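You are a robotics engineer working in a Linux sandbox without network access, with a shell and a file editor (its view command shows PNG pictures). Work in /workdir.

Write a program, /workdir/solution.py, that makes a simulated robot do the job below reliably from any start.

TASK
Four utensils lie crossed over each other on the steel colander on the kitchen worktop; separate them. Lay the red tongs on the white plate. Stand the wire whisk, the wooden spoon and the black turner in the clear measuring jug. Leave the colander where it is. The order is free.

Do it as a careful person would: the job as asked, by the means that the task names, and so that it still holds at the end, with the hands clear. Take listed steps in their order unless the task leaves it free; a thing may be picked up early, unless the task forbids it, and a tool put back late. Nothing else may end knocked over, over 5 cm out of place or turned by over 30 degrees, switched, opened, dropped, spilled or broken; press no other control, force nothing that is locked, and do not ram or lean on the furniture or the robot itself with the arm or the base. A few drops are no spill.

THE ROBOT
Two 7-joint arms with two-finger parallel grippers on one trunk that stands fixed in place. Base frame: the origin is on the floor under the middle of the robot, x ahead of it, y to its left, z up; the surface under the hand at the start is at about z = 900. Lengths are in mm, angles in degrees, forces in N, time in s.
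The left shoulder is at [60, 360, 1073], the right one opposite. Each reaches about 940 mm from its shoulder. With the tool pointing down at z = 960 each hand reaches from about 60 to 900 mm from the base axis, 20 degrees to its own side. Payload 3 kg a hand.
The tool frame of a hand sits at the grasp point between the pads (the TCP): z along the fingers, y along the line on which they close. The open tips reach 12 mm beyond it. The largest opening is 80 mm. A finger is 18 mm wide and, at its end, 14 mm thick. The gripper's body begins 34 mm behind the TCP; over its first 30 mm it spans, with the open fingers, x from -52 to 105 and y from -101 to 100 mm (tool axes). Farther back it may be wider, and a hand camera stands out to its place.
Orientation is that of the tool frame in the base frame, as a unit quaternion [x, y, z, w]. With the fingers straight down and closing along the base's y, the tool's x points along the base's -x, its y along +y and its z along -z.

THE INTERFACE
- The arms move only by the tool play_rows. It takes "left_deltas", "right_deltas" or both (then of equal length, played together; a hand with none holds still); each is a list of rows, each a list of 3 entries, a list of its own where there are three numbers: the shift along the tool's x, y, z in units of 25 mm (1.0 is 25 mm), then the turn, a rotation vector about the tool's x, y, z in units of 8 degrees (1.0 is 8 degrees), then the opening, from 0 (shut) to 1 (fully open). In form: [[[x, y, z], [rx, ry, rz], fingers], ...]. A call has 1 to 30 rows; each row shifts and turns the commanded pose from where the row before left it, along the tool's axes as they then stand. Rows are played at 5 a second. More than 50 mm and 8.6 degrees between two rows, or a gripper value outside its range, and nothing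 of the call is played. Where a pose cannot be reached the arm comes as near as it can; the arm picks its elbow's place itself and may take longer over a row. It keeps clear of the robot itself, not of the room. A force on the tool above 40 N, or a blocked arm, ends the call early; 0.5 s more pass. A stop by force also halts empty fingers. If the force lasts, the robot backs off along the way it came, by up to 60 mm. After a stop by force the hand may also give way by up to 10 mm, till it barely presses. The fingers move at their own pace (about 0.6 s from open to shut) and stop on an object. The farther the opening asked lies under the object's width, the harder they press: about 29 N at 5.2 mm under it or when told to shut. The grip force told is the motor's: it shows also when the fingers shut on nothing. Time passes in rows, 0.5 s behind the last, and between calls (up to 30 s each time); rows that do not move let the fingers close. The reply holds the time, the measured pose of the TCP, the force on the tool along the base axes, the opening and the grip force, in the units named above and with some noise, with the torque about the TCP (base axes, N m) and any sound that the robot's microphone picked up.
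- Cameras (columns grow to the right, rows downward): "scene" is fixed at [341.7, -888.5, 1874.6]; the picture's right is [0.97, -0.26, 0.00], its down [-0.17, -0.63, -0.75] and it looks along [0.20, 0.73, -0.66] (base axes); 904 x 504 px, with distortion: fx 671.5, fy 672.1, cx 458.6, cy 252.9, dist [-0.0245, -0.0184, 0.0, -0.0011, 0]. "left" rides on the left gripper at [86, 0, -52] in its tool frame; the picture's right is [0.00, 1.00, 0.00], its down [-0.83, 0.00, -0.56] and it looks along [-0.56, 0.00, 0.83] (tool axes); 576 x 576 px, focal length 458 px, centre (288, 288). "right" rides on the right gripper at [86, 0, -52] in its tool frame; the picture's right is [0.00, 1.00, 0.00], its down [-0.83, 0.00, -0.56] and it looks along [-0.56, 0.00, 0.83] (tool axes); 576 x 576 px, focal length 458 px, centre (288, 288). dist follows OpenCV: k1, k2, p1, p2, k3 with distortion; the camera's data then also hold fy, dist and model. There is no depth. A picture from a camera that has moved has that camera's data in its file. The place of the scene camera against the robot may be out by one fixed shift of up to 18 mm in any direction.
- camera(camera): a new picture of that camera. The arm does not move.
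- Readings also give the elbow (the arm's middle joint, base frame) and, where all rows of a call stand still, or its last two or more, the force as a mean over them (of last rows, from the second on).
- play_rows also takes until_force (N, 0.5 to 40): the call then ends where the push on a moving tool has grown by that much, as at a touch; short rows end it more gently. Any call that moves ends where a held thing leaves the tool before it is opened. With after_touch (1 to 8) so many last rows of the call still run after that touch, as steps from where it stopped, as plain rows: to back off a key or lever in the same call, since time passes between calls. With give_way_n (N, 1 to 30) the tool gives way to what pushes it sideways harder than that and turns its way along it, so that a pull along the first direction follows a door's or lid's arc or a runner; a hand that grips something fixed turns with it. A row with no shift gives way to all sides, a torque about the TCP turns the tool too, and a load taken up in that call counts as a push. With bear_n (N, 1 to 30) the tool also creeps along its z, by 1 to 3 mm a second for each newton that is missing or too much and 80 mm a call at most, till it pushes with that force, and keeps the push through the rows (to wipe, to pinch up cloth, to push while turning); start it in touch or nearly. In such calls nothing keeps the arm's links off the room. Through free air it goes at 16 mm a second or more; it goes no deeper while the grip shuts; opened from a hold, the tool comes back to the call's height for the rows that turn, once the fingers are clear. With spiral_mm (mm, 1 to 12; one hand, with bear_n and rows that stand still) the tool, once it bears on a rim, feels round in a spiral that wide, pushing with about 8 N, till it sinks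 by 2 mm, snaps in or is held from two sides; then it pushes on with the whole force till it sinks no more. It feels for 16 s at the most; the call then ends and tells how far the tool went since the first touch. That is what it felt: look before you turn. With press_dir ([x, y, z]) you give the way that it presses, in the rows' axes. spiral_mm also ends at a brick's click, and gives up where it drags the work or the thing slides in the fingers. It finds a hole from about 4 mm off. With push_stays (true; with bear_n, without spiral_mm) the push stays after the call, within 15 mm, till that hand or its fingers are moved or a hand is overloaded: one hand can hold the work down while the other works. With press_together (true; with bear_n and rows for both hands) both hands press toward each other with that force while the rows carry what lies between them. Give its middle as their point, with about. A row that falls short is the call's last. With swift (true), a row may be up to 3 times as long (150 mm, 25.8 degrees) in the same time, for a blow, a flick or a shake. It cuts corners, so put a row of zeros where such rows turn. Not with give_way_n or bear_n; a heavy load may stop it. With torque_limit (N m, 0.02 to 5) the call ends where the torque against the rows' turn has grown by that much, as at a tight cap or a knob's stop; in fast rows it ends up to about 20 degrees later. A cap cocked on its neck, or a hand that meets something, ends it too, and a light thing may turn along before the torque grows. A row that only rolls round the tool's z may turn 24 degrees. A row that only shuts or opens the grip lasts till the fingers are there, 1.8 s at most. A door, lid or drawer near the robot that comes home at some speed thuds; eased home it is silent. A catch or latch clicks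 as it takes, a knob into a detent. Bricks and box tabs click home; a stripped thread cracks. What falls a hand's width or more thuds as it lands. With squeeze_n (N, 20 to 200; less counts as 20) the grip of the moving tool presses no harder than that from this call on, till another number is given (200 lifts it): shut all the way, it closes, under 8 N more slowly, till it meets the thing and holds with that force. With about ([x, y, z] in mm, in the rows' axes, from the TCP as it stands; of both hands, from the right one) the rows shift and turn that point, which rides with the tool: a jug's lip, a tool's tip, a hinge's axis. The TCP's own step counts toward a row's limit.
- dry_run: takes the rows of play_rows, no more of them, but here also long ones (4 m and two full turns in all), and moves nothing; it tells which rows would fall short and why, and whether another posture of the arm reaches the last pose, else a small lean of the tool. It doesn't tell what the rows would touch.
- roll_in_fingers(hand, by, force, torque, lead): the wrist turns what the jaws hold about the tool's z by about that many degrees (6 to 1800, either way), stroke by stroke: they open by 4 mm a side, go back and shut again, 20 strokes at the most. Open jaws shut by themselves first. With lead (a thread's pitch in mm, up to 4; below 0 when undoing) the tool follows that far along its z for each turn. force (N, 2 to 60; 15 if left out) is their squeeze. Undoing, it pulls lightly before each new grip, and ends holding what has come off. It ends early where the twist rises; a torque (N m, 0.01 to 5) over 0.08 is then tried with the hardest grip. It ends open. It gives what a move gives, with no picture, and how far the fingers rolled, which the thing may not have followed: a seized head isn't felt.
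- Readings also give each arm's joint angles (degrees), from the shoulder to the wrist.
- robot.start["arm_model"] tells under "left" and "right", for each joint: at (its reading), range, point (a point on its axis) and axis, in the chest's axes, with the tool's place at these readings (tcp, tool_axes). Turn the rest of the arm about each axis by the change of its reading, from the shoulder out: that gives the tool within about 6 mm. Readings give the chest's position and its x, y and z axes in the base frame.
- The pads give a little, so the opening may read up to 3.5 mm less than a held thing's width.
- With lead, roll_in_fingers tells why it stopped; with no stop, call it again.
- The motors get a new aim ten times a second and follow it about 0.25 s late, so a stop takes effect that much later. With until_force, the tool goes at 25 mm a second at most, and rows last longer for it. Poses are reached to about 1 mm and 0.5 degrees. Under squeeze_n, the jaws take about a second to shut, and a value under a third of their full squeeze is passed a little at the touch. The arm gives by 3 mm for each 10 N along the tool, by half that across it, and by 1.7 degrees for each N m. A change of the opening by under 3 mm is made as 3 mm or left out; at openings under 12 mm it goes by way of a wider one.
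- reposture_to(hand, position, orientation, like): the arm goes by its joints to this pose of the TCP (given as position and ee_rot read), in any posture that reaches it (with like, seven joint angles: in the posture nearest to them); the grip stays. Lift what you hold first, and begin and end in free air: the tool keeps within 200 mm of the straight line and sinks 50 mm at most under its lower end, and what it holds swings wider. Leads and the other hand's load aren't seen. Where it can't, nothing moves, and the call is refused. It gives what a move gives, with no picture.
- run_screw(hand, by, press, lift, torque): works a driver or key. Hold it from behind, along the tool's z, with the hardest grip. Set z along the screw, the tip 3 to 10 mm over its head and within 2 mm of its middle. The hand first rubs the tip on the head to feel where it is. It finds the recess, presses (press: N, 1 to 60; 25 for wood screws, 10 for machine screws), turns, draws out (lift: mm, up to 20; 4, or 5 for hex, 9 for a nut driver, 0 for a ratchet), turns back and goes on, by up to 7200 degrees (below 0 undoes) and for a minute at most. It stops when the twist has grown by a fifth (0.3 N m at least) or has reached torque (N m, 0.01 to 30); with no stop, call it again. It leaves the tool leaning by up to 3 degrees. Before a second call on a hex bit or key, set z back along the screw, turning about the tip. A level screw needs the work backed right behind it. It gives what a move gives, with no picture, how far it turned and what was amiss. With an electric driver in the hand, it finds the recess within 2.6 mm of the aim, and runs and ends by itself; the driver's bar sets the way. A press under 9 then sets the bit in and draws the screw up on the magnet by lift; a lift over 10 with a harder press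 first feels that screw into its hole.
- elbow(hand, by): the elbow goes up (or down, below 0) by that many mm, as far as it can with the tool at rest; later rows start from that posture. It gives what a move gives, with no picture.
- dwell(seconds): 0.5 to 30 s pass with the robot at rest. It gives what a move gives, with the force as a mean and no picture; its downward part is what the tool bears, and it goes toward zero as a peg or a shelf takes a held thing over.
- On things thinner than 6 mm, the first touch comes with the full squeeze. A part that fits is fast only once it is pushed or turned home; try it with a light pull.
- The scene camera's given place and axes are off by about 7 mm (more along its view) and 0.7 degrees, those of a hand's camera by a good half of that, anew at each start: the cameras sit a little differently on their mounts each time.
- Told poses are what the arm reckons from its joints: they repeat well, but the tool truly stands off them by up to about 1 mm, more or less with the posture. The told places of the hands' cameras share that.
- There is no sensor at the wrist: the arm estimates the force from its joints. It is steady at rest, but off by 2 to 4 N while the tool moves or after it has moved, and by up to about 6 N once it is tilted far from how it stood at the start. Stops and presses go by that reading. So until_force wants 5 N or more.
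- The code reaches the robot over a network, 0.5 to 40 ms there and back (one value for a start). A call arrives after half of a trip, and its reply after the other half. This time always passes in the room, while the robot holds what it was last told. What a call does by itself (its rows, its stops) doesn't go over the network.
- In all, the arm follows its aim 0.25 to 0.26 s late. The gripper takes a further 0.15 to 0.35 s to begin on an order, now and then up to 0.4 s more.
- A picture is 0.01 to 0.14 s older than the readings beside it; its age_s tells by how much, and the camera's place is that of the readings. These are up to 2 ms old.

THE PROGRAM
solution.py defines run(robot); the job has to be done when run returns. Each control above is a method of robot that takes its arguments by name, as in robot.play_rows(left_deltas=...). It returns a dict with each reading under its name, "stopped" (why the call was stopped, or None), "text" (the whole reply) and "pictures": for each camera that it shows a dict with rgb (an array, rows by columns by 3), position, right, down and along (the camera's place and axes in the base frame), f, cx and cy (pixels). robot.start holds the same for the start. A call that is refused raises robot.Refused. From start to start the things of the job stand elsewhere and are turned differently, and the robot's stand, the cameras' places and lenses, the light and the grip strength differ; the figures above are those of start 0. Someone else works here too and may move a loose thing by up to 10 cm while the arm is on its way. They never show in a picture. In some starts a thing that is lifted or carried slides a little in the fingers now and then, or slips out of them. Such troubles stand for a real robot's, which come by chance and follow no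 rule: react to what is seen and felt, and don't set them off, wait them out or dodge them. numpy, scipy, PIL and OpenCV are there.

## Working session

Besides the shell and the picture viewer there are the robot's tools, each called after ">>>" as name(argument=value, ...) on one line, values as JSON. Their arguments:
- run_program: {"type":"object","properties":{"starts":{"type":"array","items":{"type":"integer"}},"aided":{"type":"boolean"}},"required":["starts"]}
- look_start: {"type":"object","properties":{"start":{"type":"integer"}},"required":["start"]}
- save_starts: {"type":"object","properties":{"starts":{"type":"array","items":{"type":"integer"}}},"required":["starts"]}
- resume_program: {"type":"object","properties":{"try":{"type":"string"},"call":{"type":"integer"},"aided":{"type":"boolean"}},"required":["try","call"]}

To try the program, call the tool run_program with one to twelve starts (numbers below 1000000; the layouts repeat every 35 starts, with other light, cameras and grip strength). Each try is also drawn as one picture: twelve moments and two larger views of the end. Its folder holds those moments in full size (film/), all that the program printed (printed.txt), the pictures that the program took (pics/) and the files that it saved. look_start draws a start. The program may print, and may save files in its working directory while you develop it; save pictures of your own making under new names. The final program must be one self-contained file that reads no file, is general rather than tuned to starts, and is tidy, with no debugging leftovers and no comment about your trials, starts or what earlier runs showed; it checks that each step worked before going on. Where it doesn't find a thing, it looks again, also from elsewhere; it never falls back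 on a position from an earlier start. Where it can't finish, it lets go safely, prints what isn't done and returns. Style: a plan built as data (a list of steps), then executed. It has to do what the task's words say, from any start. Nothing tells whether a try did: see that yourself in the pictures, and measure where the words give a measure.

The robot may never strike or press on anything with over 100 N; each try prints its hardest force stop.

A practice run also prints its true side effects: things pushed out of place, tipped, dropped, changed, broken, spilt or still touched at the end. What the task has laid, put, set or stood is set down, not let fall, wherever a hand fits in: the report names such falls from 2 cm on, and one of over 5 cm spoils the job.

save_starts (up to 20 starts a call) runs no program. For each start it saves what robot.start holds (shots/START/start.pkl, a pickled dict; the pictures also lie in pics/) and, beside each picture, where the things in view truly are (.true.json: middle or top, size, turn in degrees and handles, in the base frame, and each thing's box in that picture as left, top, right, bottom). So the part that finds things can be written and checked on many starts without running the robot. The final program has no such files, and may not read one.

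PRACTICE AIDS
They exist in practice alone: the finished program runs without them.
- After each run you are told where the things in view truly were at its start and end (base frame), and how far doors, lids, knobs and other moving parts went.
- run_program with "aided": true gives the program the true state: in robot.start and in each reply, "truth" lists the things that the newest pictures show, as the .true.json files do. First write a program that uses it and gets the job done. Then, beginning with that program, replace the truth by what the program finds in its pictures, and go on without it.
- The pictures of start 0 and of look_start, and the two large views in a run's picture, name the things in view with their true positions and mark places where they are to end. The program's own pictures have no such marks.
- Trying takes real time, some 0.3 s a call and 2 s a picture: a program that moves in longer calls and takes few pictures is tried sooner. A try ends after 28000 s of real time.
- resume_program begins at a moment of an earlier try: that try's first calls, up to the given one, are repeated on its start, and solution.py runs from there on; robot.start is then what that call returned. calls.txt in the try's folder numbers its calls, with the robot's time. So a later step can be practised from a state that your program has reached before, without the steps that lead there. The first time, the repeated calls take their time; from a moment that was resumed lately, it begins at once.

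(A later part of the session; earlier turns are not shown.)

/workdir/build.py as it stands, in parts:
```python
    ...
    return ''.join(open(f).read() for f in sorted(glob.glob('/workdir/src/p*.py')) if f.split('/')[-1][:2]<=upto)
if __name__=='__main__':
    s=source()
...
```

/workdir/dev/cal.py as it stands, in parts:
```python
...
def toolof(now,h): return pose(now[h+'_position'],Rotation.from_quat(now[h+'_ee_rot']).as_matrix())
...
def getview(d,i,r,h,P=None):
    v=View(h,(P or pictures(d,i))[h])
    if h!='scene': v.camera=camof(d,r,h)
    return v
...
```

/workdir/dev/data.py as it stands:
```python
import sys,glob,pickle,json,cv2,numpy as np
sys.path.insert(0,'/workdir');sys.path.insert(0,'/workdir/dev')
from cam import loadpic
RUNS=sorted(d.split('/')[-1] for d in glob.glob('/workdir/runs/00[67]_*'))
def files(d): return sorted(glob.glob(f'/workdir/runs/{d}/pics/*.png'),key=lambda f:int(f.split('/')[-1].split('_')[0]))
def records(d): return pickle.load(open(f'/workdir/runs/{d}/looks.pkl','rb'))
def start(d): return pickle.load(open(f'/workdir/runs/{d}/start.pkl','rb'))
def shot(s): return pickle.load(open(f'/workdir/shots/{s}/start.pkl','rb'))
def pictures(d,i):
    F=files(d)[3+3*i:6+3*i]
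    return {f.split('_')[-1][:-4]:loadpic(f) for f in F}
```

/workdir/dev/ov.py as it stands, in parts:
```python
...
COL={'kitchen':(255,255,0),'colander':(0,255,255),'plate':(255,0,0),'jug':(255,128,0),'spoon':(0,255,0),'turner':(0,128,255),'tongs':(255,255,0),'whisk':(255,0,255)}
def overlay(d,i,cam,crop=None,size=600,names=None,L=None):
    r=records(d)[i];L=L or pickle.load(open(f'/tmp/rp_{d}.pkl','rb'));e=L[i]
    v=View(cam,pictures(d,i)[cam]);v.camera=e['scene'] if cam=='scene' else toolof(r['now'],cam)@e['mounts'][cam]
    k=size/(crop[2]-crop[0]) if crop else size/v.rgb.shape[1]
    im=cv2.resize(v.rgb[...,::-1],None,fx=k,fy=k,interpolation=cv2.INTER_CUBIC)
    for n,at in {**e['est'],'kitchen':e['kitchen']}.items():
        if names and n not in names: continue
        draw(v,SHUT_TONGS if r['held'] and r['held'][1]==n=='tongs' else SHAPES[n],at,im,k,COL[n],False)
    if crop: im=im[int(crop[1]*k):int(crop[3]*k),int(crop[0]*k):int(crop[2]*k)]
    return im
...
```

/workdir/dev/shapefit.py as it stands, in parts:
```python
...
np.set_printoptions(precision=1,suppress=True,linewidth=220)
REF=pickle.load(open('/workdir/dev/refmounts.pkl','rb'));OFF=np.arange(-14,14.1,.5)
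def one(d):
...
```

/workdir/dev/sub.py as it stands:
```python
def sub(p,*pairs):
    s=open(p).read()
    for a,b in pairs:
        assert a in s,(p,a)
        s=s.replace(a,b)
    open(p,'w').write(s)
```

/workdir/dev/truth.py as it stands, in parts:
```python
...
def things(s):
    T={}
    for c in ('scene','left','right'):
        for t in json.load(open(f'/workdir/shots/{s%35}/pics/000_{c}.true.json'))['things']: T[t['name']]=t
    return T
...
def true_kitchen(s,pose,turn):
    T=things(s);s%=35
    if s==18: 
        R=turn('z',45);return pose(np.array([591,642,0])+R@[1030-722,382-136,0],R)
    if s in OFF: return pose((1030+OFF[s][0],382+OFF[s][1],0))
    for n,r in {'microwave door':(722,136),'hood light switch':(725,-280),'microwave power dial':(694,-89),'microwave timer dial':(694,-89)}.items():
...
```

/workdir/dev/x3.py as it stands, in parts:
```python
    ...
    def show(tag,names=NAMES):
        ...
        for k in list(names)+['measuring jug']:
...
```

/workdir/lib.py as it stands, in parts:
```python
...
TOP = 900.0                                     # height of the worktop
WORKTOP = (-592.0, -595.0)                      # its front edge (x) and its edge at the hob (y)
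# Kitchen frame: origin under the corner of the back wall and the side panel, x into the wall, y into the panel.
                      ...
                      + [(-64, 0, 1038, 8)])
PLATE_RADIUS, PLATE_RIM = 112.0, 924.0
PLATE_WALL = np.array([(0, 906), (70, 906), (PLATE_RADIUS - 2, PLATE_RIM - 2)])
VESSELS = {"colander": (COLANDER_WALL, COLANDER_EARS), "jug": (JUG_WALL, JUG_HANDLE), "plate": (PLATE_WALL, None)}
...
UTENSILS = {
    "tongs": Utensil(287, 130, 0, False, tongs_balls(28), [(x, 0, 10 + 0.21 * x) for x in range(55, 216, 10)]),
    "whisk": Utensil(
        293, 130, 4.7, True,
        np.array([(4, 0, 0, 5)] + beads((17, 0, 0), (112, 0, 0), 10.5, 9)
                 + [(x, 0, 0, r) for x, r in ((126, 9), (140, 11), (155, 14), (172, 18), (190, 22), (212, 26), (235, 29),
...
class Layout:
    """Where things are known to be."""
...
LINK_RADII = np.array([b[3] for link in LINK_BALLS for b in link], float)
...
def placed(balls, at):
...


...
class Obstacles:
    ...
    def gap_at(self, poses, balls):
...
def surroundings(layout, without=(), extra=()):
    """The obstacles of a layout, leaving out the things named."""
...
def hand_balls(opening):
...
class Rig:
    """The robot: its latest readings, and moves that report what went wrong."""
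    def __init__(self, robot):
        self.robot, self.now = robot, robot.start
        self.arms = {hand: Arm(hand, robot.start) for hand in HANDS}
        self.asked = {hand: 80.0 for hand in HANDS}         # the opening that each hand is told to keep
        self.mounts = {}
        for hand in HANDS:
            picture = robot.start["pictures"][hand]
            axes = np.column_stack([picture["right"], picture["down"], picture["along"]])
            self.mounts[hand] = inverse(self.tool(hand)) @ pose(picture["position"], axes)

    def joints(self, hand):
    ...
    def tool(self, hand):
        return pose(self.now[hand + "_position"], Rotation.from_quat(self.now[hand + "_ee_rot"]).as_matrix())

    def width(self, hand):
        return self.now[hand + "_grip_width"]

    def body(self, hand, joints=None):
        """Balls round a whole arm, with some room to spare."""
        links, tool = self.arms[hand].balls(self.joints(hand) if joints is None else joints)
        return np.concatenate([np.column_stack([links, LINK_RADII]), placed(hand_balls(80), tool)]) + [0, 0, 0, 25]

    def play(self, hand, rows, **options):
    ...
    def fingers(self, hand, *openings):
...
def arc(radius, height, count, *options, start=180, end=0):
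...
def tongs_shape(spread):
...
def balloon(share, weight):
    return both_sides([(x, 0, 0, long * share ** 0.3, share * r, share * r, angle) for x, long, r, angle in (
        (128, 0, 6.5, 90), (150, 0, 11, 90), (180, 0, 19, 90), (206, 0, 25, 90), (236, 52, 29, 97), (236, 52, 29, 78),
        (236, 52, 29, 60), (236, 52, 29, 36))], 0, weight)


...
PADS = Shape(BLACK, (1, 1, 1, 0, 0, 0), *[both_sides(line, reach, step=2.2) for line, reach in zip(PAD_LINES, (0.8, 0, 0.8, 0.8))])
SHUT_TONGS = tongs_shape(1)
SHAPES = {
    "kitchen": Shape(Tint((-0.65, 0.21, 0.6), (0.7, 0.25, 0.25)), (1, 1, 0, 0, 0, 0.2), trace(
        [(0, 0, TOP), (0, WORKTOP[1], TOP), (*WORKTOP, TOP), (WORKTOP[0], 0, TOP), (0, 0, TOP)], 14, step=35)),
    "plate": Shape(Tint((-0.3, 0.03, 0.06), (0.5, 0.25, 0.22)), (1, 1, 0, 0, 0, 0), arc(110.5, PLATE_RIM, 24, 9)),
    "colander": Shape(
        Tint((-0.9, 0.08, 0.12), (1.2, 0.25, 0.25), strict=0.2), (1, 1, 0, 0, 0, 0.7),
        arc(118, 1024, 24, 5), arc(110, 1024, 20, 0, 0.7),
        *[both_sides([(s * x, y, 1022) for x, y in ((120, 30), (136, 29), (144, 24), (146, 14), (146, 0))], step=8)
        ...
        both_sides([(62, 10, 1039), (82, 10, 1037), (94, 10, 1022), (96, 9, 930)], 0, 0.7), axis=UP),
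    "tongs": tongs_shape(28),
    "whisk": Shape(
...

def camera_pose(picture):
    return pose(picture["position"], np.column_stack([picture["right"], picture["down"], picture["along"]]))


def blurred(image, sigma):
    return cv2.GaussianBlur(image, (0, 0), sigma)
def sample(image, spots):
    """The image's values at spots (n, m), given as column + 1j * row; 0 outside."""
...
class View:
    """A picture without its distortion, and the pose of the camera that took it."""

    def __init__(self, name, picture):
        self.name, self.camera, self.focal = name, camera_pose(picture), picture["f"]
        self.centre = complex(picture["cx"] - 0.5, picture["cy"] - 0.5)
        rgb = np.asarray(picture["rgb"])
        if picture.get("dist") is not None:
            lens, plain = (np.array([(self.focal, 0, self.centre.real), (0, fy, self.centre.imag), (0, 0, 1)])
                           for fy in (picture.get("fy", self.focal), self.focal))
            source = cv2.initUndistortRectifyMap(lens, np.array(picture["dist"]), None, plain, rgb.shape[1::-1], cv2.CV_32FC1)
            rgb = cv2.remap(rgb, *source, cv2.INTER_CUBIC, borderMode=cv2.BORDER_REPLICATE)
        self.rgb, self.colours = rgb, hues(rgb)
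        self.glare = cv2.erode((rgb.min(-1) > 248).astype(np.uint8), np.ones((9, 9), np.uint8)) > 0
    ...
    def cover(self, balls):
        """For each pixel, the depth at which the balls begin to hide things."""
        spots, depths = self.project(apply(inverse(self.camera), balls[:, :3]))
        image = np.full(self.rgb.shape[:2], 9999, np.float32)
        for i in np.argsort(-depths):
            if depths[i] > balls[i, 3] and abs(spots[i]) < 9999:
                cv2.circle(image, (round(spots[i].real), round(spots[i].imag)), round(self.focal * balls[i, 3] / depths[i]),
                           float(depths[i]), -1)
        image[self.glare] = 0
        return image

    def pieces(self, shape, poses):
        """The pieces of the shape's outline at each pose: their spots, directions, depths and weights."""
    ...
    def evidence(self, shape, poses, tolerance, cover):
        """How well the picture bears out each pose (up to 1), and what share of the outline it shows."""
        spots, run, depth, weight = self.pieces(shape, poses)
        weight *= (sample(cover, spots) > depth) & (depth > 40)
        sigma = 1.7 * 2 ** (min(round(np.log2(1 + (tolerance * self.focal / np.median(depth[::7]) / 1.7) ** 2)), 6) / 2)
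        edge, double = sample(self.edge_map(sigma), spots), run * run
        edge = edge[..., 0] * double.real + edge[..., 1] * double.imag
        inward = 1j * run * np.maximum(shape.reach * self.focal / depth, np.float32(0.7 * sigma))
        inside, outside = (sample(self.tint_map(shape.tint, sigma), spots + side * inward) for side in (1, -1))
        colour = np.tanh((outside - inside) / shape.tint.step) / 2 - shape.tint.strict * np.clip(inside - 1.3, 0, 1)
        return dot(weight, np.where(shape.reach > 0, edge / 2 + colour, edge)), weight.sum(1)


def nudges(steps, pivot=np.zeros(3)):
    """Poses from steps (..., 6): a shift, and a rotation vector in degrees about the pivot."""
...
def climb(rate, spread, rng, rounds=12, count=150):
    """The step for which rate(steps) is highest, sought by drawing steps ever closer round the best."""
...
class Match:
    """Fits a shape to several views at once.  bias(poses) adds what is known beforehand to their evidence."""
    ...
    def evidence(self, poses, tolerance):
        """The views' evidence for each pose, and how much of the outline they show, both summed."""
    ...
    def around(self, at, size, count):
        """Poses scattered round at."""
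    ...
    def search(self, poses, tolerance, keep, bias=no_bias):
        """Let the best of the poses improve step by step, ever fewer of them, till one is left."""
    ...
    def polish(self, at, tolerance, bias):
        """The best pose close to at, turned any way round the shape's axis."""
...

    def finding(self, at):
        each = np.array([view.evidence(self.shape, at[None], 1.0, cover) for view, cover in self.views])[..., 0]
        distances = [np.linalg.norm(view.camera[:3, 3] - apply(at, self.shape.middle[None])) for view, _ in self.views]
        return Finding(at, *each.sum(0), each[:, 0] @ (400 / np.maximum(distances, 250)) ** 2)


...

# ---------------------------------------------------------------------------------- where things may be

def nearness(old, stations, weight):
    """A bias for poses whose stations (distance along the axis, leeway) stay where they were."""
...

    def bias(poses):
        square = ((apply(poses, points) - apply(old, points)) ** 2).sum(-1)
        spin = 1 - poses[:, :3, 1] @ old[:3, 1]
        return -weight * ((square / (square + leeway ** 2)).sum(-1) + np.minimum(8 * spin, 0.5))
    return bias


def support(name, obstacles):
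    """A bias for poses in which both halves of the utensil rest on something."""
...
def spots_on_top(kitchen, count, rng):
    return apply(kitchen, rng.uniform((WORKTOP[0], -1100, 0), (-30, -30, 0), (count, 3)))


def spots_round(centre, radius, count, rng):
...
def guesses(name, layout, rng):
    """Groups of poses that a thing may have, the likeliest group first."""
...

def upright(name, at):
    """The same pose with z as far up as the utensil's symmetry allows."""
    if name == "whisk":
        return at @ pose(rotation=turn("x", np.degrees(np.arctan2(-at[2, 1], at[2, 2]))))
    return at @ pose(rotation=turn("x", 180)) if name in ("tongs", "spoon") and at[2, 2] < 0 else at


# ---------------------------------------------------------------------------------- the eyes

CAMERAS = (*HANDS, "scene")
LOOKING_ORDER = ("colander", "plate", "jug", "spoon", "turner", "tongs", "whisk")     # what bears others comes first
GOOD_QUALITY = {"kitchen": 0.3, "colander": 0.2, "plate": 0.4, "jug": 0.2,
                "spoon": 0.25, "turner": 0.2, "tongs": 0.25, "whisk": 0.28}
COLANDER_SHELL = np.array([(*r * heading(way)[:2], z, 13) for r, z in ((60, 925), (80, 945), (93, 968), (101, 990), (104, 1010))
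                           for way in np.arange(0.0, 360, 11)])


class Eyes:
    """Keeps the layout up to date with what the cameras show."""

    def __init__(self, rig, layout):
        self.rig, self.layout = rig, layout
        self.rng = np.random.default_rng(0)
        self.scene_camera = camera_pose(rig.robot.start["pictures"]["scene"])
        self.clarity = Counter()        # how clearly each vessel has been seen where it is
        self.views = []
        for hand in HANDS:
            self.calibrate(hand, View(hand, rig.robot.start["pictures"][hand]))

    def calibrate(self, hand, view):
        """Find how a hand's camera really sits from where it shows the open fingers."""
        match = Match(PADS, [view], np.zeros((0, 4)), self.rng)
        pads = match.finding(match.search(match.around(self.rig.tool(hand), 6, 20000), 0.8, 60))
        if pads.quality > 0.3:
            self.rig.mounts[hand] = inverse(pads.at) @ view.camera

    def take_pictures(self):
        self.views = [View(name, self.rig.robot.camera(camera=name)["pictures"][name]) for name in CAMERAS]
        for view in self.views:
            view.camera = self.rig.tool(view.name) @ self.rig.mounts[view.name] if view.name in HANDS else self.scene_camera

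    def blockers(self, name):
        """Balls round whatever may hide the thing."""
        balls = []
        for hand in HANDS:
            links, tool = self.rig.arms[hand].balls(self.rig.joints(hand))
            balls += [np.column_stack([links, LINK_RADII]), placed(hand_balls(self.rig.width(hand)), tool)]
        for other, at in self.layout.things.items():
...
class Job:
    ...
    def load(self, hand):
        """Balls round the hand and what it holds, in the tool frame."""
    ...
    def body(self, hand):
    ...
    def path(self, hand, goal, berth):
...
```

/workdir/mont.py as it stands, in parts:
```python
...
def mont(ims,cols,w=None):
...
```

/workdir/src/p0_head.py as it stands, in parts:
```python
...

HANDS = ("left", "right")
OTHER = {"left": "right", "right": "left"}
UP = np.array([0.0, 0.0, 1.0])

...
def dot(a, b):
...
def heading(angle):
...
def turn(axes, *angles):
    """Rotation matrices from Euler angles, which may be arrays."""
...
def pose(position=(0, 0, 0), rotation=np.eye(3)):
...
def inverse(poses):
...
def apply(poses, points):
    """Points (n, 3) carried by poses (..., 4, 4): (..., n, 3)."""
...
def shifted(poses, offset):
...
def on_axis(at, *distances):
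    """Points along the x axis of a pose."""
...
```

```bash
cd /workdir && export OMP_NUM_THREADS=1 OPENBLAS_NUM_THREADS=1 && cp -r src /tmp/src_v1 && python3 - <<'E'
import sys;sys.path.insert(0,'dev')
from sub import sub
sub('src/p2_things.py',("WORKTOP = (-592.0, -595.0)  ","WORKTOP = (-588.0, -603.0)  "),("PLATE_RADIUS, PLATE_RIM = 112.0, 924.0","PLATE_RADIUS, PLATE_RIM = 115.0, 924.0"))
sub('src/p6_views.py',
("[(0, 0, TOP), (0, WORKTOP[1], TOP), (*WORKTOP, TOP), (WORKTOP[0], 0, TOP), (0, 0, TOP)]","[(9, 3, TOP), (9, WORKTOP[1], TOP), (*WORKTOP, TOP), (WORKTOP[0], 3, TOP), (9, 3, TOP)]"),
("arc(110.5, PLATE_RIM, 24, 9)","arc(114, PLATE_RIM - 3, 24, 9)"),
("arc(118, 1024, 24, 5), arc(110, 1024, 20, 0, 0.7)","arc(119.5, 1024, 24, 5), arc(113, 1024, 20, 0, 0.7)"),
('"tongs": tongs_shape(28),','"tongs": tongs_shape(27),'),
("""        (128, 0, 6.5, 90), (150, 0, 11, 90), (180, 0, 19, 90), (206, 0, 25, 90), (236, 52, 29, 97), (236, 52, 29, 78),
        (236, 52, 29, 60), (236, 52, 29, 36))], 0, weight)""","""        (130, 0, 5.5, 90), (152, 0, 10, 90), (180, 0, 18, 90), (204, 0, 24, 90), (230, 53, 27, 93), (230, 53, 27, 78),
        (230, 53, 27, 60), (230, 53, 27, 36))], 0, weight)"""),
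('''    """A picture without its distortion, and the pose of the camera that took it."""

    def __init__(self, name, picture):
        self.name, self.camera, self.focal = name, camera_pose(picture), picture["f"]
''','''    """A picture without its distortion, the pose of the camera that took it, and balls round the robot as it then stood."""

    def __init__(self, name, picture, camera, robot=np.zeros((0, 4))):
        self.name, self.camera, self.robot, self.focal = name, camera, robot, picture["f"]
'''),
('''        """For each pixel, the depth at which the balls begin to hide things."""
''','''        """For each pixel, the depth at which the robot and these balls begin to hide things."""
        balls = np.concatenate([self.robot, balls])
'''),
('''        """How well the picture bears out each pose (up to 1), and what share of the outline it shows."""
        spots, run, depth, weight = self.pieces(shape, poses)
        weight *= (sample(cover, spots) > depth) & (depth > 40)
''','''        """How well the picture bears out each pose (up to 1), and what share of the outline it shows.  Far ones count less."""
        spots, run, depth, weight = self.pieces(shape, poses)
        weight *= ((sample(cover, spots) > depth) & (depth > 40)) * np.minimum(500 / depth, 1)
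'''),
('''def camera_pose(picture):
    return pose(picture["position"], np.column_stack([picture["right"], picture["down"], picture["along"]]))


''',''),
)
sub('src/p5_rig.py',('''        self.mounts = {}
        for hand in HANDS:
            picture = robot.start["pictures"][hand]
            axes = np.column_stack([picture["right"], picture["down"], picture["along"]])
            self.mounts[hand] = inverse(self.tool(hand)) @ pose(picture["position"], axes)
''','''        self.mounts = {}                                    # the pose of each camera on what carries it
        for name in CAMERAS:
            picture = robot.start["pictures"][name]
            axes = np.column_stack([picture["right"], picture["down"], picture["along"]])
            self.mounts[name] = inverse(self.carrier(name)) @ pose(picture["position"], axes)
'''),
('''    def width(self, hand):''','''    def carrier(self, camera):
        return self.tool(camera) if camera in HANDS else pose()

    def camera(self, name):
        return self.carrier(name) @ self.mounts[name]

    def width(self, hand):'''),
('''    def body(self, hand, joints=None):
        """Balls round a whole arm, with some room to spare."""
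        links, tool = self.arms[hand].balls(self.joints(hand) if joints is None else joints)
        return np.concatenate([np.column_stack([links, LINK_RADII]), placed(hand_balls(80), tool)]) + [0, 0, 0, 25]
''','''    def body(self, hand, joints=None, opening=80.0, spare=25.0):
        """Balls round a whole arm, with some room to spare."""
        links, tool = self.arms[hand].balls(self.joints(hand) if joints is None else joints)
        return np.concatenate([np.column_stack([links, LINK_RADII]), placed(hand_balls(opening), tool)]) + [0, 0, 0, spare]
'''))
sub('src/p0_head.py',('HANDS = ("left", "right")\n','HANDS = ("left", "right")\nCAMERAS = (*HANDS, "scene")\n'))
s=open('src/p7_eyes.py').read()
a=s.index('    def finding(self, at):');b=s.index('# ---------------------------------------------------------------------------------- where things may be')
s=s[:a]+'''    def finding(self, at, bias=no_bias):
        score, shown = self.evidence(at[None], 1.0)[:, 0]
        return Finding(at, score + np.sum(bias(at[None])), shown, score / (shown + 0.1))

    def find(self, poses, tolerance, keep, bias=no_bias):
        return self.finding(self.search(poses, tolerance, keep, bias), bias)


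@dataclass
class Finding:
    at: np.ndarray
    score: float            # evidence and bias, to compare findings by
    shown: float            # how much of the outline the views show: 1 for all of it in one near view
    quality: float          # evidence for what is shown


'''+s[b:]
s=s.replace('''    def bias(poses):
        gaps = np.array([obstacles.gap_at(poses, half) for half in halves])
        return -0.12 * (gaps ** 2 / (gaps ** 2 + 3.0 ** 2)).sum(0)
''','''    def bias(poses):
        gaps = np.array([obstacles.gap_at(poses, half) for half in halves])
        weight = apply(inverse(obstacles.kitchen) @ poses, np.array([(UTENSILS[name].balance, 0, 0)]))[:, 0]
        on_brink = (weight[:, 0] < WORKTOP[0] + 18) & (weight[:, 2] < TOP + 30)
        return -0.1 * (gaps ** 2 / (gaps ** 2 + 3.0 ** 2)).sum(0) - on_brink
''').replace("rng.uniform((WORKTOP[0], -1100, 0)","rng.uniform((WORKTOP[0] + 25, -1100, 0)")
s=s.replace('''def upright(name, at):''','''def displaced(name, at, count, rng):
    """Poses of a thing that has been pushed a little way."""
    middle = apply(at, SHAPES[name].middle[None])[0] * [1, 1, 0]
    return pose(spots_round(middle, 115, count, rng), turn("z", rng.normal(0, 20, count))) @ shifted(at, -middle)


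def upright(name, at):''')
s=s[:s.index('# ---------------------------------------------------------------------------------- the eyes')]+'''# ---------------------------------------------------------------------------------- the eyes

LOOKING_ORDER = ("colander", "plate", "jug", "spoon", "turner", "tongs", "whisk")     # what bears others comes first
GOOD_QUALITY = {"kitchen": 0.3, "colander": 0.2, "plate": 0.4, "jug": 0.2,
                "spoon": 0.25, "turner": 0.2, "tongs": 0.25, "whisk": 0.28}
COLANDER_SHELL = np.array([(*r * heading(way)[:2], z, 13) for r, z in ((60, 925), (80, 945), (93, 968), (101, 990), (104, 1010))
                           for way in np.arange(0.0, 360, 11)])


class Eyes:
    """Keeps the layout up to date with what the cameras show."""

    def __init__(self, rig, layout):
        self.rig, self.layout = rig, layout
        self.rng = np.random.default_rng(0)
        self.views = []
        self.seen = set()           # the things that the latest views bear out
        for hand in HANDS:
            self.calibrate(hand, View(hand, rig.robot.start["pictures"][hand], rig.camera(hand)))

    def calibrate(self, hand, view):
        """Find where a hand's camera really sits from how it shows the open fingers."""
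        match = Match(PADS, [view], np.zeros((0, 4)), self.rng)
        pads = match.find(match.around(self.rig.tool(hand), 6, 20000), 0.8, 60)
        if pads.quality > 0.3:
            self.rig.mounts[hand] = inverse(pads.at) @ view.camera

    def add_views(self, cameras=CAMERAS):
        robot = np.concatenate([self.rig.body(hand, opening=self.rig.width(hand), spare=0) for hand in HANDS])
        self.views += [View(name, self.rig.robot.camera(camera=name)["pictures"][name], self.rig.camera(name), robot)
                       for name in cameras]

    def renew_views(self):
        self.views = []
        self.add_views()

    def match(self, name, views=None, shape=None):
        """A match for the thing that takes no account of what other things hide."""
        blockers = [np.zeros((0, 4))]
        for other, at in self.layout.things.items():
            if other != name and other in UTENSILS:
                blockers.append(placed(UTENSILS[other].balls[UTENSILS[other].balls[:, 3] < 15], at))
            elif other != name and other == "colander":
                blockers.append(placed(COLANDER_SHELL, at))
        return Match(shape or SHAPES[name], views or self.views, np.concatenate(blockers), self.rng)

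    def bias(self, name):
        if name not in UTENSILS:
            return no_bias
        return support(name, surroundings(self.layout, LOOKING_ORDER[LOOKING_ORDER.index(name):]))

    def find_kitchen(self):
        """Find the worktop before the robot, and with it how the scene camera really stands."""
        count, near_views = 60000, [view for view in self.views if view.name in HANDS]
        stands = pose(self.rng.uniform((-1450, -900, 0), (-750, 300, 0), (count, 3)), turn("z", self.rng.uniform(-70, 70, count)))
        found = self.match("kitchen", near_views).find(inverse(stands), 14, 200)
        if found.quality > GOOD_QUALITY["kitchen"] / 2:
            self.layout.kitchen = found.at
            for tolerance in (16, 8, 4):
                self.align("scene", tolerance)

    def align(self, camera, tolerance):
        """Correct a camera's mount till its views show the known things where they are."""
        views = [view for view in self.views if view.name == camera]
        known = [(self.match(name, [view]), view.camera, at)
                 for name, at in {"kitchen": self.layout.kitchen, **self.layout.things}.items() for view in views]
        if camera in HANDS:
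            fixed, spread = PADS.middle, np.array([0, 0, 0, 0.1, 0.1, 0.1])
        else:
            fixed, spread = apply(self.layout.kitchen, SHAPES["kitchen"].middle[None])[0], np.array([1, 1, 1.5, 0.06, 0.06, 0.06])
        pivot = apply(inverse(self.rig.mounts[camera]), fixed[None])[0]

        def rate(steps):
            back = inverse(nudges(steps * spread * tolerance, pivot))
            return (sum(match.evidence(eye @ back @ inverse(eye) @ at, tolerance)[0] for match, eye, at in known)
                    - 0.005 * dot(steps, steps))

        change = nudges(climb(rate, np.ones(6), self.rng, 8, 100) * spread * tolerance, pivot)
        self.rig.mounts[camera] = self.rig.mounts[camera] @ change
        for view in views:
            view.camera = view.camera @ change

    def adjust(self):
        """Make cameras and things agree, by turns."""
        for tolerance in (5, 3.5, 2.5, 2):
            for camera in CAMERAS:
                self.align(camera, tolerance)
            self.layout.kitchen = self.match("kitchen").polish(self.layout.kitchen, tolerance, no_bias)
            for name, at in self.layout.things.items():
                self.layout.things[name] = upright(name, self.match(name).polish(at, tolerance, self.bias(name)))

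    def update(self, names=LOOKING_ORDER):
        """Bring the layout up to date with the views."""
        self.seen.clear()
        for name in names:
            if name in self.layout.things:
                self.follow(name)
            if name not in self.layout.things:
                self.seek(name)

    def follow(self, name):
        """Find a thing about where it was; forget it if it is plainly gone."""
        old, good = self.layout.things[name], GOOD_QUALITY[name]
        match, bias = self.match(name), self.bias(name)
        stay = nearness(old, [(0, 5), (UTENSILS[name].length if name in UTENSILS else 0, 5)], 0.04)
        found = near = match.find(match.around(old, 4, 600), 4, 8, lambda poses: stay(poses) + bias(poses))
        if near.quality < 1.6 * good and near.shown > 0.15:
            wide = match.find(np.concatenate([displaced(name, old, 6000, self.rng), match.around(old, 25, 6000)]), 7, 60, bias)
            if wide.quality > good and wide.score > near.score + 0.15 * abs(near.score) + 0.4 * good:
                found = wide
        if found.quality > 0.7 * good:
            self.seen.add(name)
            before, after = match.evidence(np.array([old, found.at]), 4)[0]
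            if found.shown > 0.7 or before < 0.5 * after:
                self.layout.things[name] = upright(name, found.at)
        elif found.quality < good / 2 and found.shown > 0.6:
            del self.layout.things[name]

    def seek(self, name):
        """Find a thing wherever it may be."""
        match, bias, good, best = self.match(name), self.bias(name), GOOD_QUALITY[name], None
        for group in guesses(name, self.layout, self.rng):
            best = max(filter(None, (best, match.find(group, 8, 200, bias))), key=lambda found: found.score)
            if best.quality > 1.3 * good and best.shown > 0.7:
                break
        if best.quality > good and best.score > 0.4 * good:
            self.layout.things[name] = upright(name, best.at)
            self.seen.add(name)

    def look(self, held=None):
        self.renew_views()
        self.update([name for name in LOOKING_ORDER if name != held])

    def find_in_hand(self, hand, name, in_hand):
        """The pose of a held utensil in the tool frame, or None if the views do not show it there."""
        match, tool = self.match(name, shape=SHUT_TONGS if name == "tongs" else None), self.rig.tool(hand)
        stay = nearness(tool @ in_hand, [(inverse(in_hand)[0, 3], 4), (0, 15), (UTENSILS[name].length, 15)], 0.04)
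        steps = self.rng.normal(size=(8000, 6)) * (12, 1, 6, 4, 20, 4) * self.rng.random((8000, 1)) ** 0.5
        found = match.find(tool @ nudges(steps) @ in_hand, 5, 100, stay)
        return inverse(tool) @ found.at if found.quality > 0.5 * GOOD_QUALITY[name] else None
'''
open('src/p7_eyes.py','w').write(s)
E
cat > dev/replay.py <<'E'
import sys,time;sys.path.insert(0,'/workdir/dev')
from data import *
import lib
from lib import *
from truth import true_kitchen
np.set_printoptions(precision=1,suppress=True,linewidth=200)
REF=pickle.load(open('/workdir/dev/refmounts.pkl','rb'))
class Fake:
    def __init__(s,d): s.start=start(d);s.d=d
    def at(s,i): s.P=pictures(s.d,i)
    def camera(s,camera): return {'pictures':{camera:s.P[camera]}}
FOUND={}
_find=Match.find
def find(self,*a,**k):
    f=_find(self,*a,**k);n=next((n for n,s in SHAPES.items() if s is self.shape),'tongs' if self.shape is SHUT_TONGS else 'pads');FOUND.setdefault(n,[]).append(f);return f
Match.find=find
def err(n,at,tr):
    if n in VESSELS:
        dy=(np.degrees(np.arctan2(*(inverse(tr)@at)[[1,0],0]))+90)%(360 if n=='jug' else 180)-90
        return np.linalg.norm((at-tr)[:3,3]),0 if n=='plate' else dy
    L=UTENSILS[n].length;o={'tongs':6,'whisk':4}.get(n,0)
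    return tuple(np.linalg.norm(on_axis(at,0,L)-on_axis(tr,o,L+o),axis=1))
def tilt(d,rig): return ' '.join(str(np.degrees(Rotation.from_matrix((inverse(REF[d][h])@rig.mounts[h])[:3,:3]).as_rotvec())) for h in HANDS) if d in REF else ''
def replay(d,upto=99):
    R=records(d);rob=Fake(d);rig=Rig(rob);lay=Layout();t0=time.process_time();eyes=Eyes(rig,lay);rob.at(0);eyes.renew_views();eyes.find_kitchen();log=[]
    def kit():
        k=inverse(true_kitchen(R[0]['s'],pose,turn))@lay.kitchen;return f"kitchen {k[:2,3]} {np.degrees(k[1,0]):.1f} tilt {tilt(d,rig)}"
    out=[f"{d} {kit()} q{FOUND['kitchen'][-1].quality:.2f}"];heldname=None
    for i,r in enumerate(R[:upto]):
        rob.at(i);was=rig.now;rig.now=r['now'];t0=time.process_time();FOUND.clear()
        if r['held']: heldname=r['held'][1];lay.things.pop(heldname,None)
        elif heldname:
            if heldname in r['before']: lay.things[heldname]=r['before'][heldname]
            heldname=None
        before=dict(lay.things)
        if i==0: eyes.update(VESSELS)
        elif i==1: eyes.add_views(HANDS)
        elif i==2:
            eyes.add_views([h for h in HANDS if np.abs(np.subtract(was[h+'_position'],rig.now[h+'_position'])).max()>3]);eyes.update();eyes.adjust();out[0]+=' -> '+kit()
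        else: eyes.look(heldname)
        est=dict(lay.things)
        if r['held']:
            h=eyes.find_in_hand(*r['held'])
            if h is not None: est[heldname]=rig.tool(r['held'][0])@h
        row=[];E={}
        for n in LOOKING_ORDER:
            tr=r['truth'].get(n);e=E[n]=err(n,est[n],tr) if n in est and tr is not None else None
            row.append(f"{n[:2].upper() if n==heldname else n[:2]} "+(f'{e[0]:.0f},{e[1]:.0f}' if e else 'NONE')+' q'+'>'.join(f'{x.quality*100:.0f}/{x.shown:.1f}' for x in FOUND.get(n,[])))
        log.append(dict(est=est,before=before,found=dict(FOUND),mounts=dict(rig.mounts),kitchen=lay.kitchen,t=time.process_time()-t0,err=E,held=heldname,step=r['step'],seen=set(eyes.seen)))
        out.append(f"{i:2d} {r['step'][:3]} t{time.process_time()-t0:2.0f} "+' | '.join(row))
    pickle.dump(log,open(f'/tmp/rp_{d}.pkl','wb'));open(f'/tmp/rp_{d}.txt','w').write('\n'.join(out)+'\n');return out
if __name__=='__main__':
    cv2.setNumThreads(1)
    from multiprocessing import Pool
    ds=[d for d in RUNS if len(sys.argv)<3 or d.split('start')[1] in sys.argv[2:]]
    with Pool(2) as p: p.starmap(replay,[(d,int(sys.argv[1])) for d in ds],1)
E
python3 build.py && time python3 dev/replay.py 3 && for f in /tmp/rp_00*.txt; do head -2 $f | cut -c1-200 | sed 's/| sp NONE.*//'; sed -n 4p $f; done
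```

```text
006_start1 kitchen [ 1.2 -2.2] -0.5 tilt [-0.   0.2  0. ] [ 0.2 -0.2  0.2] q0.36 -> kitchen [ 0.5 -0.9] -0.0 tilt [ 0.2 -0.1 -0.2] [-0.2 -0.2 -0. ]
 0 sur t 6 co 2,1 q23/1.6 | pl 3,0 q68/1.4 | ju 4,11 q28/1.2 
 2 sur t56 co 0,-1 q32/3.8 | pl 3,0 q56/2.4>60/2.4 | ju 1,1 q31/2.8>31/2.8 | sp NONE q25/3.5>-10/1.2>22/2.6>19/2.8>22/3.2 | tu 3,3 q35/3.3 | to 3,1 q41/3.5 | wh 3,8 q58/3.3
006_start14 kitchen [  2.4 -11. ] -0.8 tilt [ 0.1 -0.6 -0.3] [ 0.1 -0.3 -0.2] q0.69 -> kitchen [-0.9 -4.4] -0.2 tilt [ 0.2 -0.4 -0.2] [-0.2 -0.1 -0.7]
 0 sur t 6 co 4,1 q33/1.9 | pl 4,0 q79/1.3 | ju 2,1 q38/1.3 
 2 sur t55 co 2,1 q36/4.2 | pl 3,0 q76/2.3 | ju 1,1 q43/2.9 | sp 4,2 q31/4.3>21/1.7>27/2.8>28/2.7>28/4.0 | tu 5,6 q33/4.2 | to 4,4 q55/4.2 | wh 2,22 q58/3.9
006_start2 kitchen [ 1. -2.] -0.1 tilt [ 0.1 -0.4 -0. ] [-0.1  0.3  0.4] q0.60 -> kitchen [ 1.5 -0.8] -0.0 tilt [ 0.1 -0.2  0.2] [0.1 0.2 0.5]
 0 sur t 6 co 4,-5 q23/1.7 | pl 2,0 q77/1.7 | ju 0,199 q32/1.6 
 2 sur t55 co 0,-0 q33/3.9 | pl 3,0 q78/2.0 | ju 3,-0 q35/2.6 | sp 6,4 q38/3.9 | tu 2,5 q24/3.6>-10/1.8>-5/1.7>29/0.2>19/1.7 | to 4,2 q40/3.6 | wh 7,20 q46/3.4
006_start34 kitchen [-13.9  -2.9] -0.1 tilt [ 0.1 -0.3 -0.3] [ 0.1  0.2 -0.8] q0.59 -> kitchen [ 0.5 -0.6] -0.1 tilt [-0.2 -0.1 -0. ] [-0.1  0.1 -0.6]
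 0 sur t 6 co 9,4 q26/1.8 | pl 5,0 q76/1.3 | ju 3,4 q41/1.9 
 2 sur t62 co 1,-0 q31/4.1>31/4.1 | pl 2,0 q67/2.2 | ju 1,-1 q43/3.5 | sp 1,2 q35/3.6 | tu 2,3 q29/3.9 | to 3,3 q28/3.9>-19/1.6>-25/1.7>29/0.1>-7/1.2 | wh 5,20 q55/3.7
007_start35 kitchen [-1.3 -2.4] -0.2 tilt [ 0.1 -0.  -0.8] [ 0.  -0.1 -0.7] q0.65 -> kitchen [-2.9  3.5] 0.5 tilt [ 0.1 -0.  -1. ] [-0.1  0.1 -0.6]
 0 sur t 6 co 4,2 q27/1.8 | pl 2,0 q81/1.4 | ju 4,-0 q52/1.3 
 2 sur t36 co 1,1 q32/4.0 | pl 2,0 q81/1.6 | ju 1,1 q49/2.3 | sp 2,2 q41/4.1 | tu 4,2 q30/3.8 | to 8,3 q56/3.5 | wh 5,17 q59/4.3
007_start36 kitchen [-4.4 -6.2] -0.6 tilt [0.6 0.1 0.1] [-0.1 -0.3  0.3] q0.61 -> kitchen [-1.5 -1.2] 0.2 tilt [ 0.3  0.  -0.3] [-0.1 -0.  -0.4]
 0 sur t 5 co 4,3 q25/2.1 | pl 4,0 q77/1.5 | ju 3,-0 q27/1.5 
 2 sur t37 co 2,1 q32/4.3 | pl 4,0 q66/2.6 | ju 1,0 q33/3.3 | sp 4,3 q40/4.1 | tu 4,2 q34/4.1 | to 2,4 q40/4.2 | wh 4,35 q56/3.7
007_start37 kitchen [-1.6  0.5] 0.1 tilt [ 0.2 -0.1 -0.3] [-0.1 -0.2  0. ] q0.60 -> kitchen [ 0.3 -0.2] -0.0 tilt [ 0.  -0.1  0.1] [-0.1 -0.1  0.1]
 0 sur t 6 co 3,-1 q22/1.7 | pl 2,0 q75/1.4 | ju 2,-1 q41/1.6 
 2 sur t54 co 1,1 q31/4.0>31/4.0 | pl 2,0 q77/1.8 | ju 1,-1 q41/2.9 | sp 2,3 q39/3.9 | tu 2,3 q23/3.6>-11/1.3>-14/1.2>30/0.1>14/1.7 | to 4,4 q51/3.5 | wh 7,18 q54/3.5
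007_start38 kitchen [-6.7  5.7] 0.7 tilt [ 0.5  0.7 -0.5] [-0.1  0.3 -0.6] q0.54 -> kitchen [ 0.9 -0.2] -0.1 tilt [-0.1  0.3 -0.1] [-0.1  0.3 -0.5]
 0 sur t 5 co 5,1 q29/2.0 | pl 3,0 q73/1.5 | ju 3,1 q44/1.6 
 2 sur t33 co 1,-1 q36/4.0 | pl 2,0 q67/2.1 | ju 1,1 q45/2.5 | sp 2,4 q39/4.2 | tu 3,4 q30/4.2 | to 4,3 q41/4.0 | wh 3,28 q49/3.7
007_start39 kitchen [-2.3  0.3] 0.1 tilt [ 0.3  0.2 -0.1] [0.1 0.2 0.1] q0.60 -> kitchen [-0.5  0.1] 0.1 tilt [-0.  -0.1 -0.2] [-0.1  0.2  0.1]
 0 sur t 5 co 3,1 q23/1.9 | pl 1,0 q78/1.4 | ju 2,2 q47/1.6 
 2 sur t37 co 1,-1 q29/4.1>30/4.1 | pl 3,0 q78/1.8 | ju 1,1 q47/2.8 | sp 3,1 q34/3.7 | tu 1,2 q33/4.1 | to 5,2 q54/3.5 | wh 5,20 q57/4.0
007_start44 kitchen [-1.6  3.6] 0.3 tilt [ 0.1  0.2 -0.5] [-0.2  0.2 -0.6] q0.62 -> kitchen [-0.6  0.8] 0.1 tilt [ 0.2  0.  -0.3] [-0.1 -0.  -0.5]
 0 sur t 5 co 2,1 q34/2.2 | pl 1,0 q80/1.6 | ju 3,0 q36/1.5 
 2 sur t36 co 1,1 q37/4.4 | pl 3,0 q76/2.7 | ju 1,1 q34/3.8 | sp 1,1 q47/4.3 | tu 2,4 q41/4.5 | to 4,7 q50/4.4 | wh 3,21 q58/4.1
007_start50 kitchen [-0.6 -3.7] -0.5 tilt [-0.1 -0.  -0.3] [ 0.7 -0.4  0.2] q0.59 -> kitchen [-2.4  1.5] 0.3 tilt [ 0.1 -0.1 -0.5] [-0.  -0.  -0.1]
 0 sur t 6 co 4,-2 q26/1.9 | pl 1,0 q78/1.7 | ju 5,-1 q35/1.5 
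 2 sur t39 co 1,-0 q32/4.1 | pl 1,0 q69/2.6 | ju 2,-1 q31/3.7>31/3.7 | sp 3,3 q35/3.9 | tu 3,4 q30/4.1 | to 12,18 q35/4.4 | wh 2,25 q51/3.6
007_start53 kitchen [ 0.6 -6.4] -0.6 tilt [ 0.2 -0.2 -0.3] [-0.5 -0.4 -0.9] q0.50 -> kitchen [ 0.6 -2.9] -0.3 tilt [-0.1 -0.2 -0.4] [-0.2 -0.3 -0.6]
 0 sur t 6 co 6,-1 q24/1.4 | pl 4,0 q74/1.0 | ju 3,1 q36/2.1 
 2 sur t58 co 1,1 q25/3.5>25/3.5 | pl 4,0 q64/1.7>64/1.7 | ju 1,1 q39/3.7 | sp 1,2 q45/3.5 | tu 4,8 q24/3.3>-26/2.0>6/0.9>2/1.2>21/1.5 | to 3,5 q42/3.4 | wh 4,16 q50/3.4
007_start57 kitchen [-1.8  1.1] -0.0 tilt [ 0.3  0.1 -0.1] [ 0.4  0.1 -0.2] q0.65 -> kitchen [-0.4  0.6] 0.1 tilt [ 0.1 -0.1 -0.3] [ 0.3  0.1 -0.2]
 0 sur t 5 co 6,-0 q27/2.0 | pl 2,0 q81/1.8 | ju 5,1 q44/2.0 
 2 sur t51 co 1,-1 q30/4.0>30/4.0 | pl 2,0 q82/2.1 | ju 1,0 q43/2.9 | sp 2,2 q35/4.0 | tu NONE q20/3.6>-24/1.9>-26/1.1>35/0.2>14/2.7 | to 1,5 q37/3.7 | wh 6,18 q44/3.5
007_start62 kitchen [-8.1  1.8] 0.1 tilt [-0.1 -0.1  0. ] [ 0.7 -0.   0.2] q0.62 -> kitchen [-0.5 -0.2] 0.0 tilt [ 0.1 -0.1 -0. ] [ 0.  -0.   0.1]
 0 sur t 5 co 7,3 q25/1.6 | pl 1,0 q82/1.5 | ju 6,0 q45/1.4 
 2 sur t35 co 2,0 q27/3.6>28/3.6 | pl 1,0 q80/2.1 | ju 3,1 q45/2.3 | sp 2,1 q36/3.4 | tu 2,1 q29/3.4 | to 2,5 q37/3.7 | wh 6,15 q58/3.6
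real	6m40.767s
user	12m41.099s
sys	0m5.909s
```

```bash
cd /workdir && export OMP_NUM_THREADS=1 OPENBLAS_NUM_THREADS=1 && sed -i 's/v=View(h,(P or pictures(d,i))\[h\])/v=View(h,(P or pictures(d,i))[h],None)/' dev/cal.py && python3 - <<'E'
import sys;sys.path.insert(0,'dev')
from sub import sub
sub('dev/ov.py',("""def overlay(d,i,cam,crop=None,size=600,names=None,L=None):""","""def overlay(d,i,cam,crop=None,size=600,names=None,L=None,things=None):"""),
("""    v=View(cam,pictures(d,i)[cam]);v.camera=e['scene'] if cam=='scene' else toolof(r['now'],cam)@e['mounts'][cam]""","""    v=View(cam,pictures(d,i)[cam],e['mounts'][cam] if cam=='scene' else toolof(r['now'],cam)@e['mounts'][cam])"""),
("""in {**e['est'],'kitchen':e['kitchen']}.items():""","""in things or {**e['est'],'kitchen':e['kitchen']}.items():"""))
E
cat > /tmp/w.py <<'E'
import sys;sys.path.insert(0,'/workdir/dev')
from ov import *
ims=[]
for d,n in (('006_start1','spoon'),('006_start14','spoon'),('007_start57','turner'),('007_start50','tongs')):
    L=pickle.load(open(f'/tmp/rp_{d}.pkl','rb'));F=L[2]['found'][n]
    for f in F: print(d,n,f'{f.quality:.2f} {f.score:.2f}',on_axis(inverse(L[2]['kitchen'])@f.at,0,290).round().ravel())
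    ims+=[overlay(d,2,h,size=480,things=[(n,f.at) for f in F]) for h in HANDS]
cv2.imwrite('/workdir/v/ov.png',mont(ims,4))
E
python3 /tmp/w.py
```

```text
006_start1 spoon 0.25 0.82 [-517. -419. 1032. -227. -420. 1028.]
006_start1 spoon -0.10 -0.13 [-329. -577. 1211. -335. -606.  923.]
006_start1 spoon 0.22 0.50 [-374.  -23.  910. -302. -261. 1058.]
006_start1 spoon 0.19 0.54 [ -12. -303.  915.  -29.  -13.  911.]
006_start1 spoon 0.22 0.71 [-271. -422. 1029. -561. -417. 1033.]
006_start14 spoon 0.31 1.33 [-519. -420. 1032. -229. -422. 1032.]
006_start14 spoon 0.21 0.27 [-563. -480. 1180. -551. -558.  901.]
006_start14 spoon 0.27 0.79 [-380.   -5.  908. -305. -262. 1020.]
006_start14 spoon 0.28 0.78 [ -10. -305.  910.  -27.  -15.  910.]
006_start14 spoon 0.28 1.07 [-275. -421. 1031. -565. -419. 1036.]
007_start57 turner 0.20 0.73 [-150. -126. 1030. -158. -416. 1035.]
007_start57 turner -0.24 -0.57 [-520. -411.  894. -572. -392. 1178.]
007_start57 turner -0.26 -0.31 [-407.  -12.  916. -696.  -24.  895.]
007_start57 turner 0.35 0.09 [ -314.  -912.   907.  -479. -1151.   913.]
007_start57 turner 0.14 0.30 [-160. -366. 1048.  -49. -120.  942.]
007_start50 tongs 0.35 1.41 [-413. -212. 1045. -412. -502. 1055.]
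```

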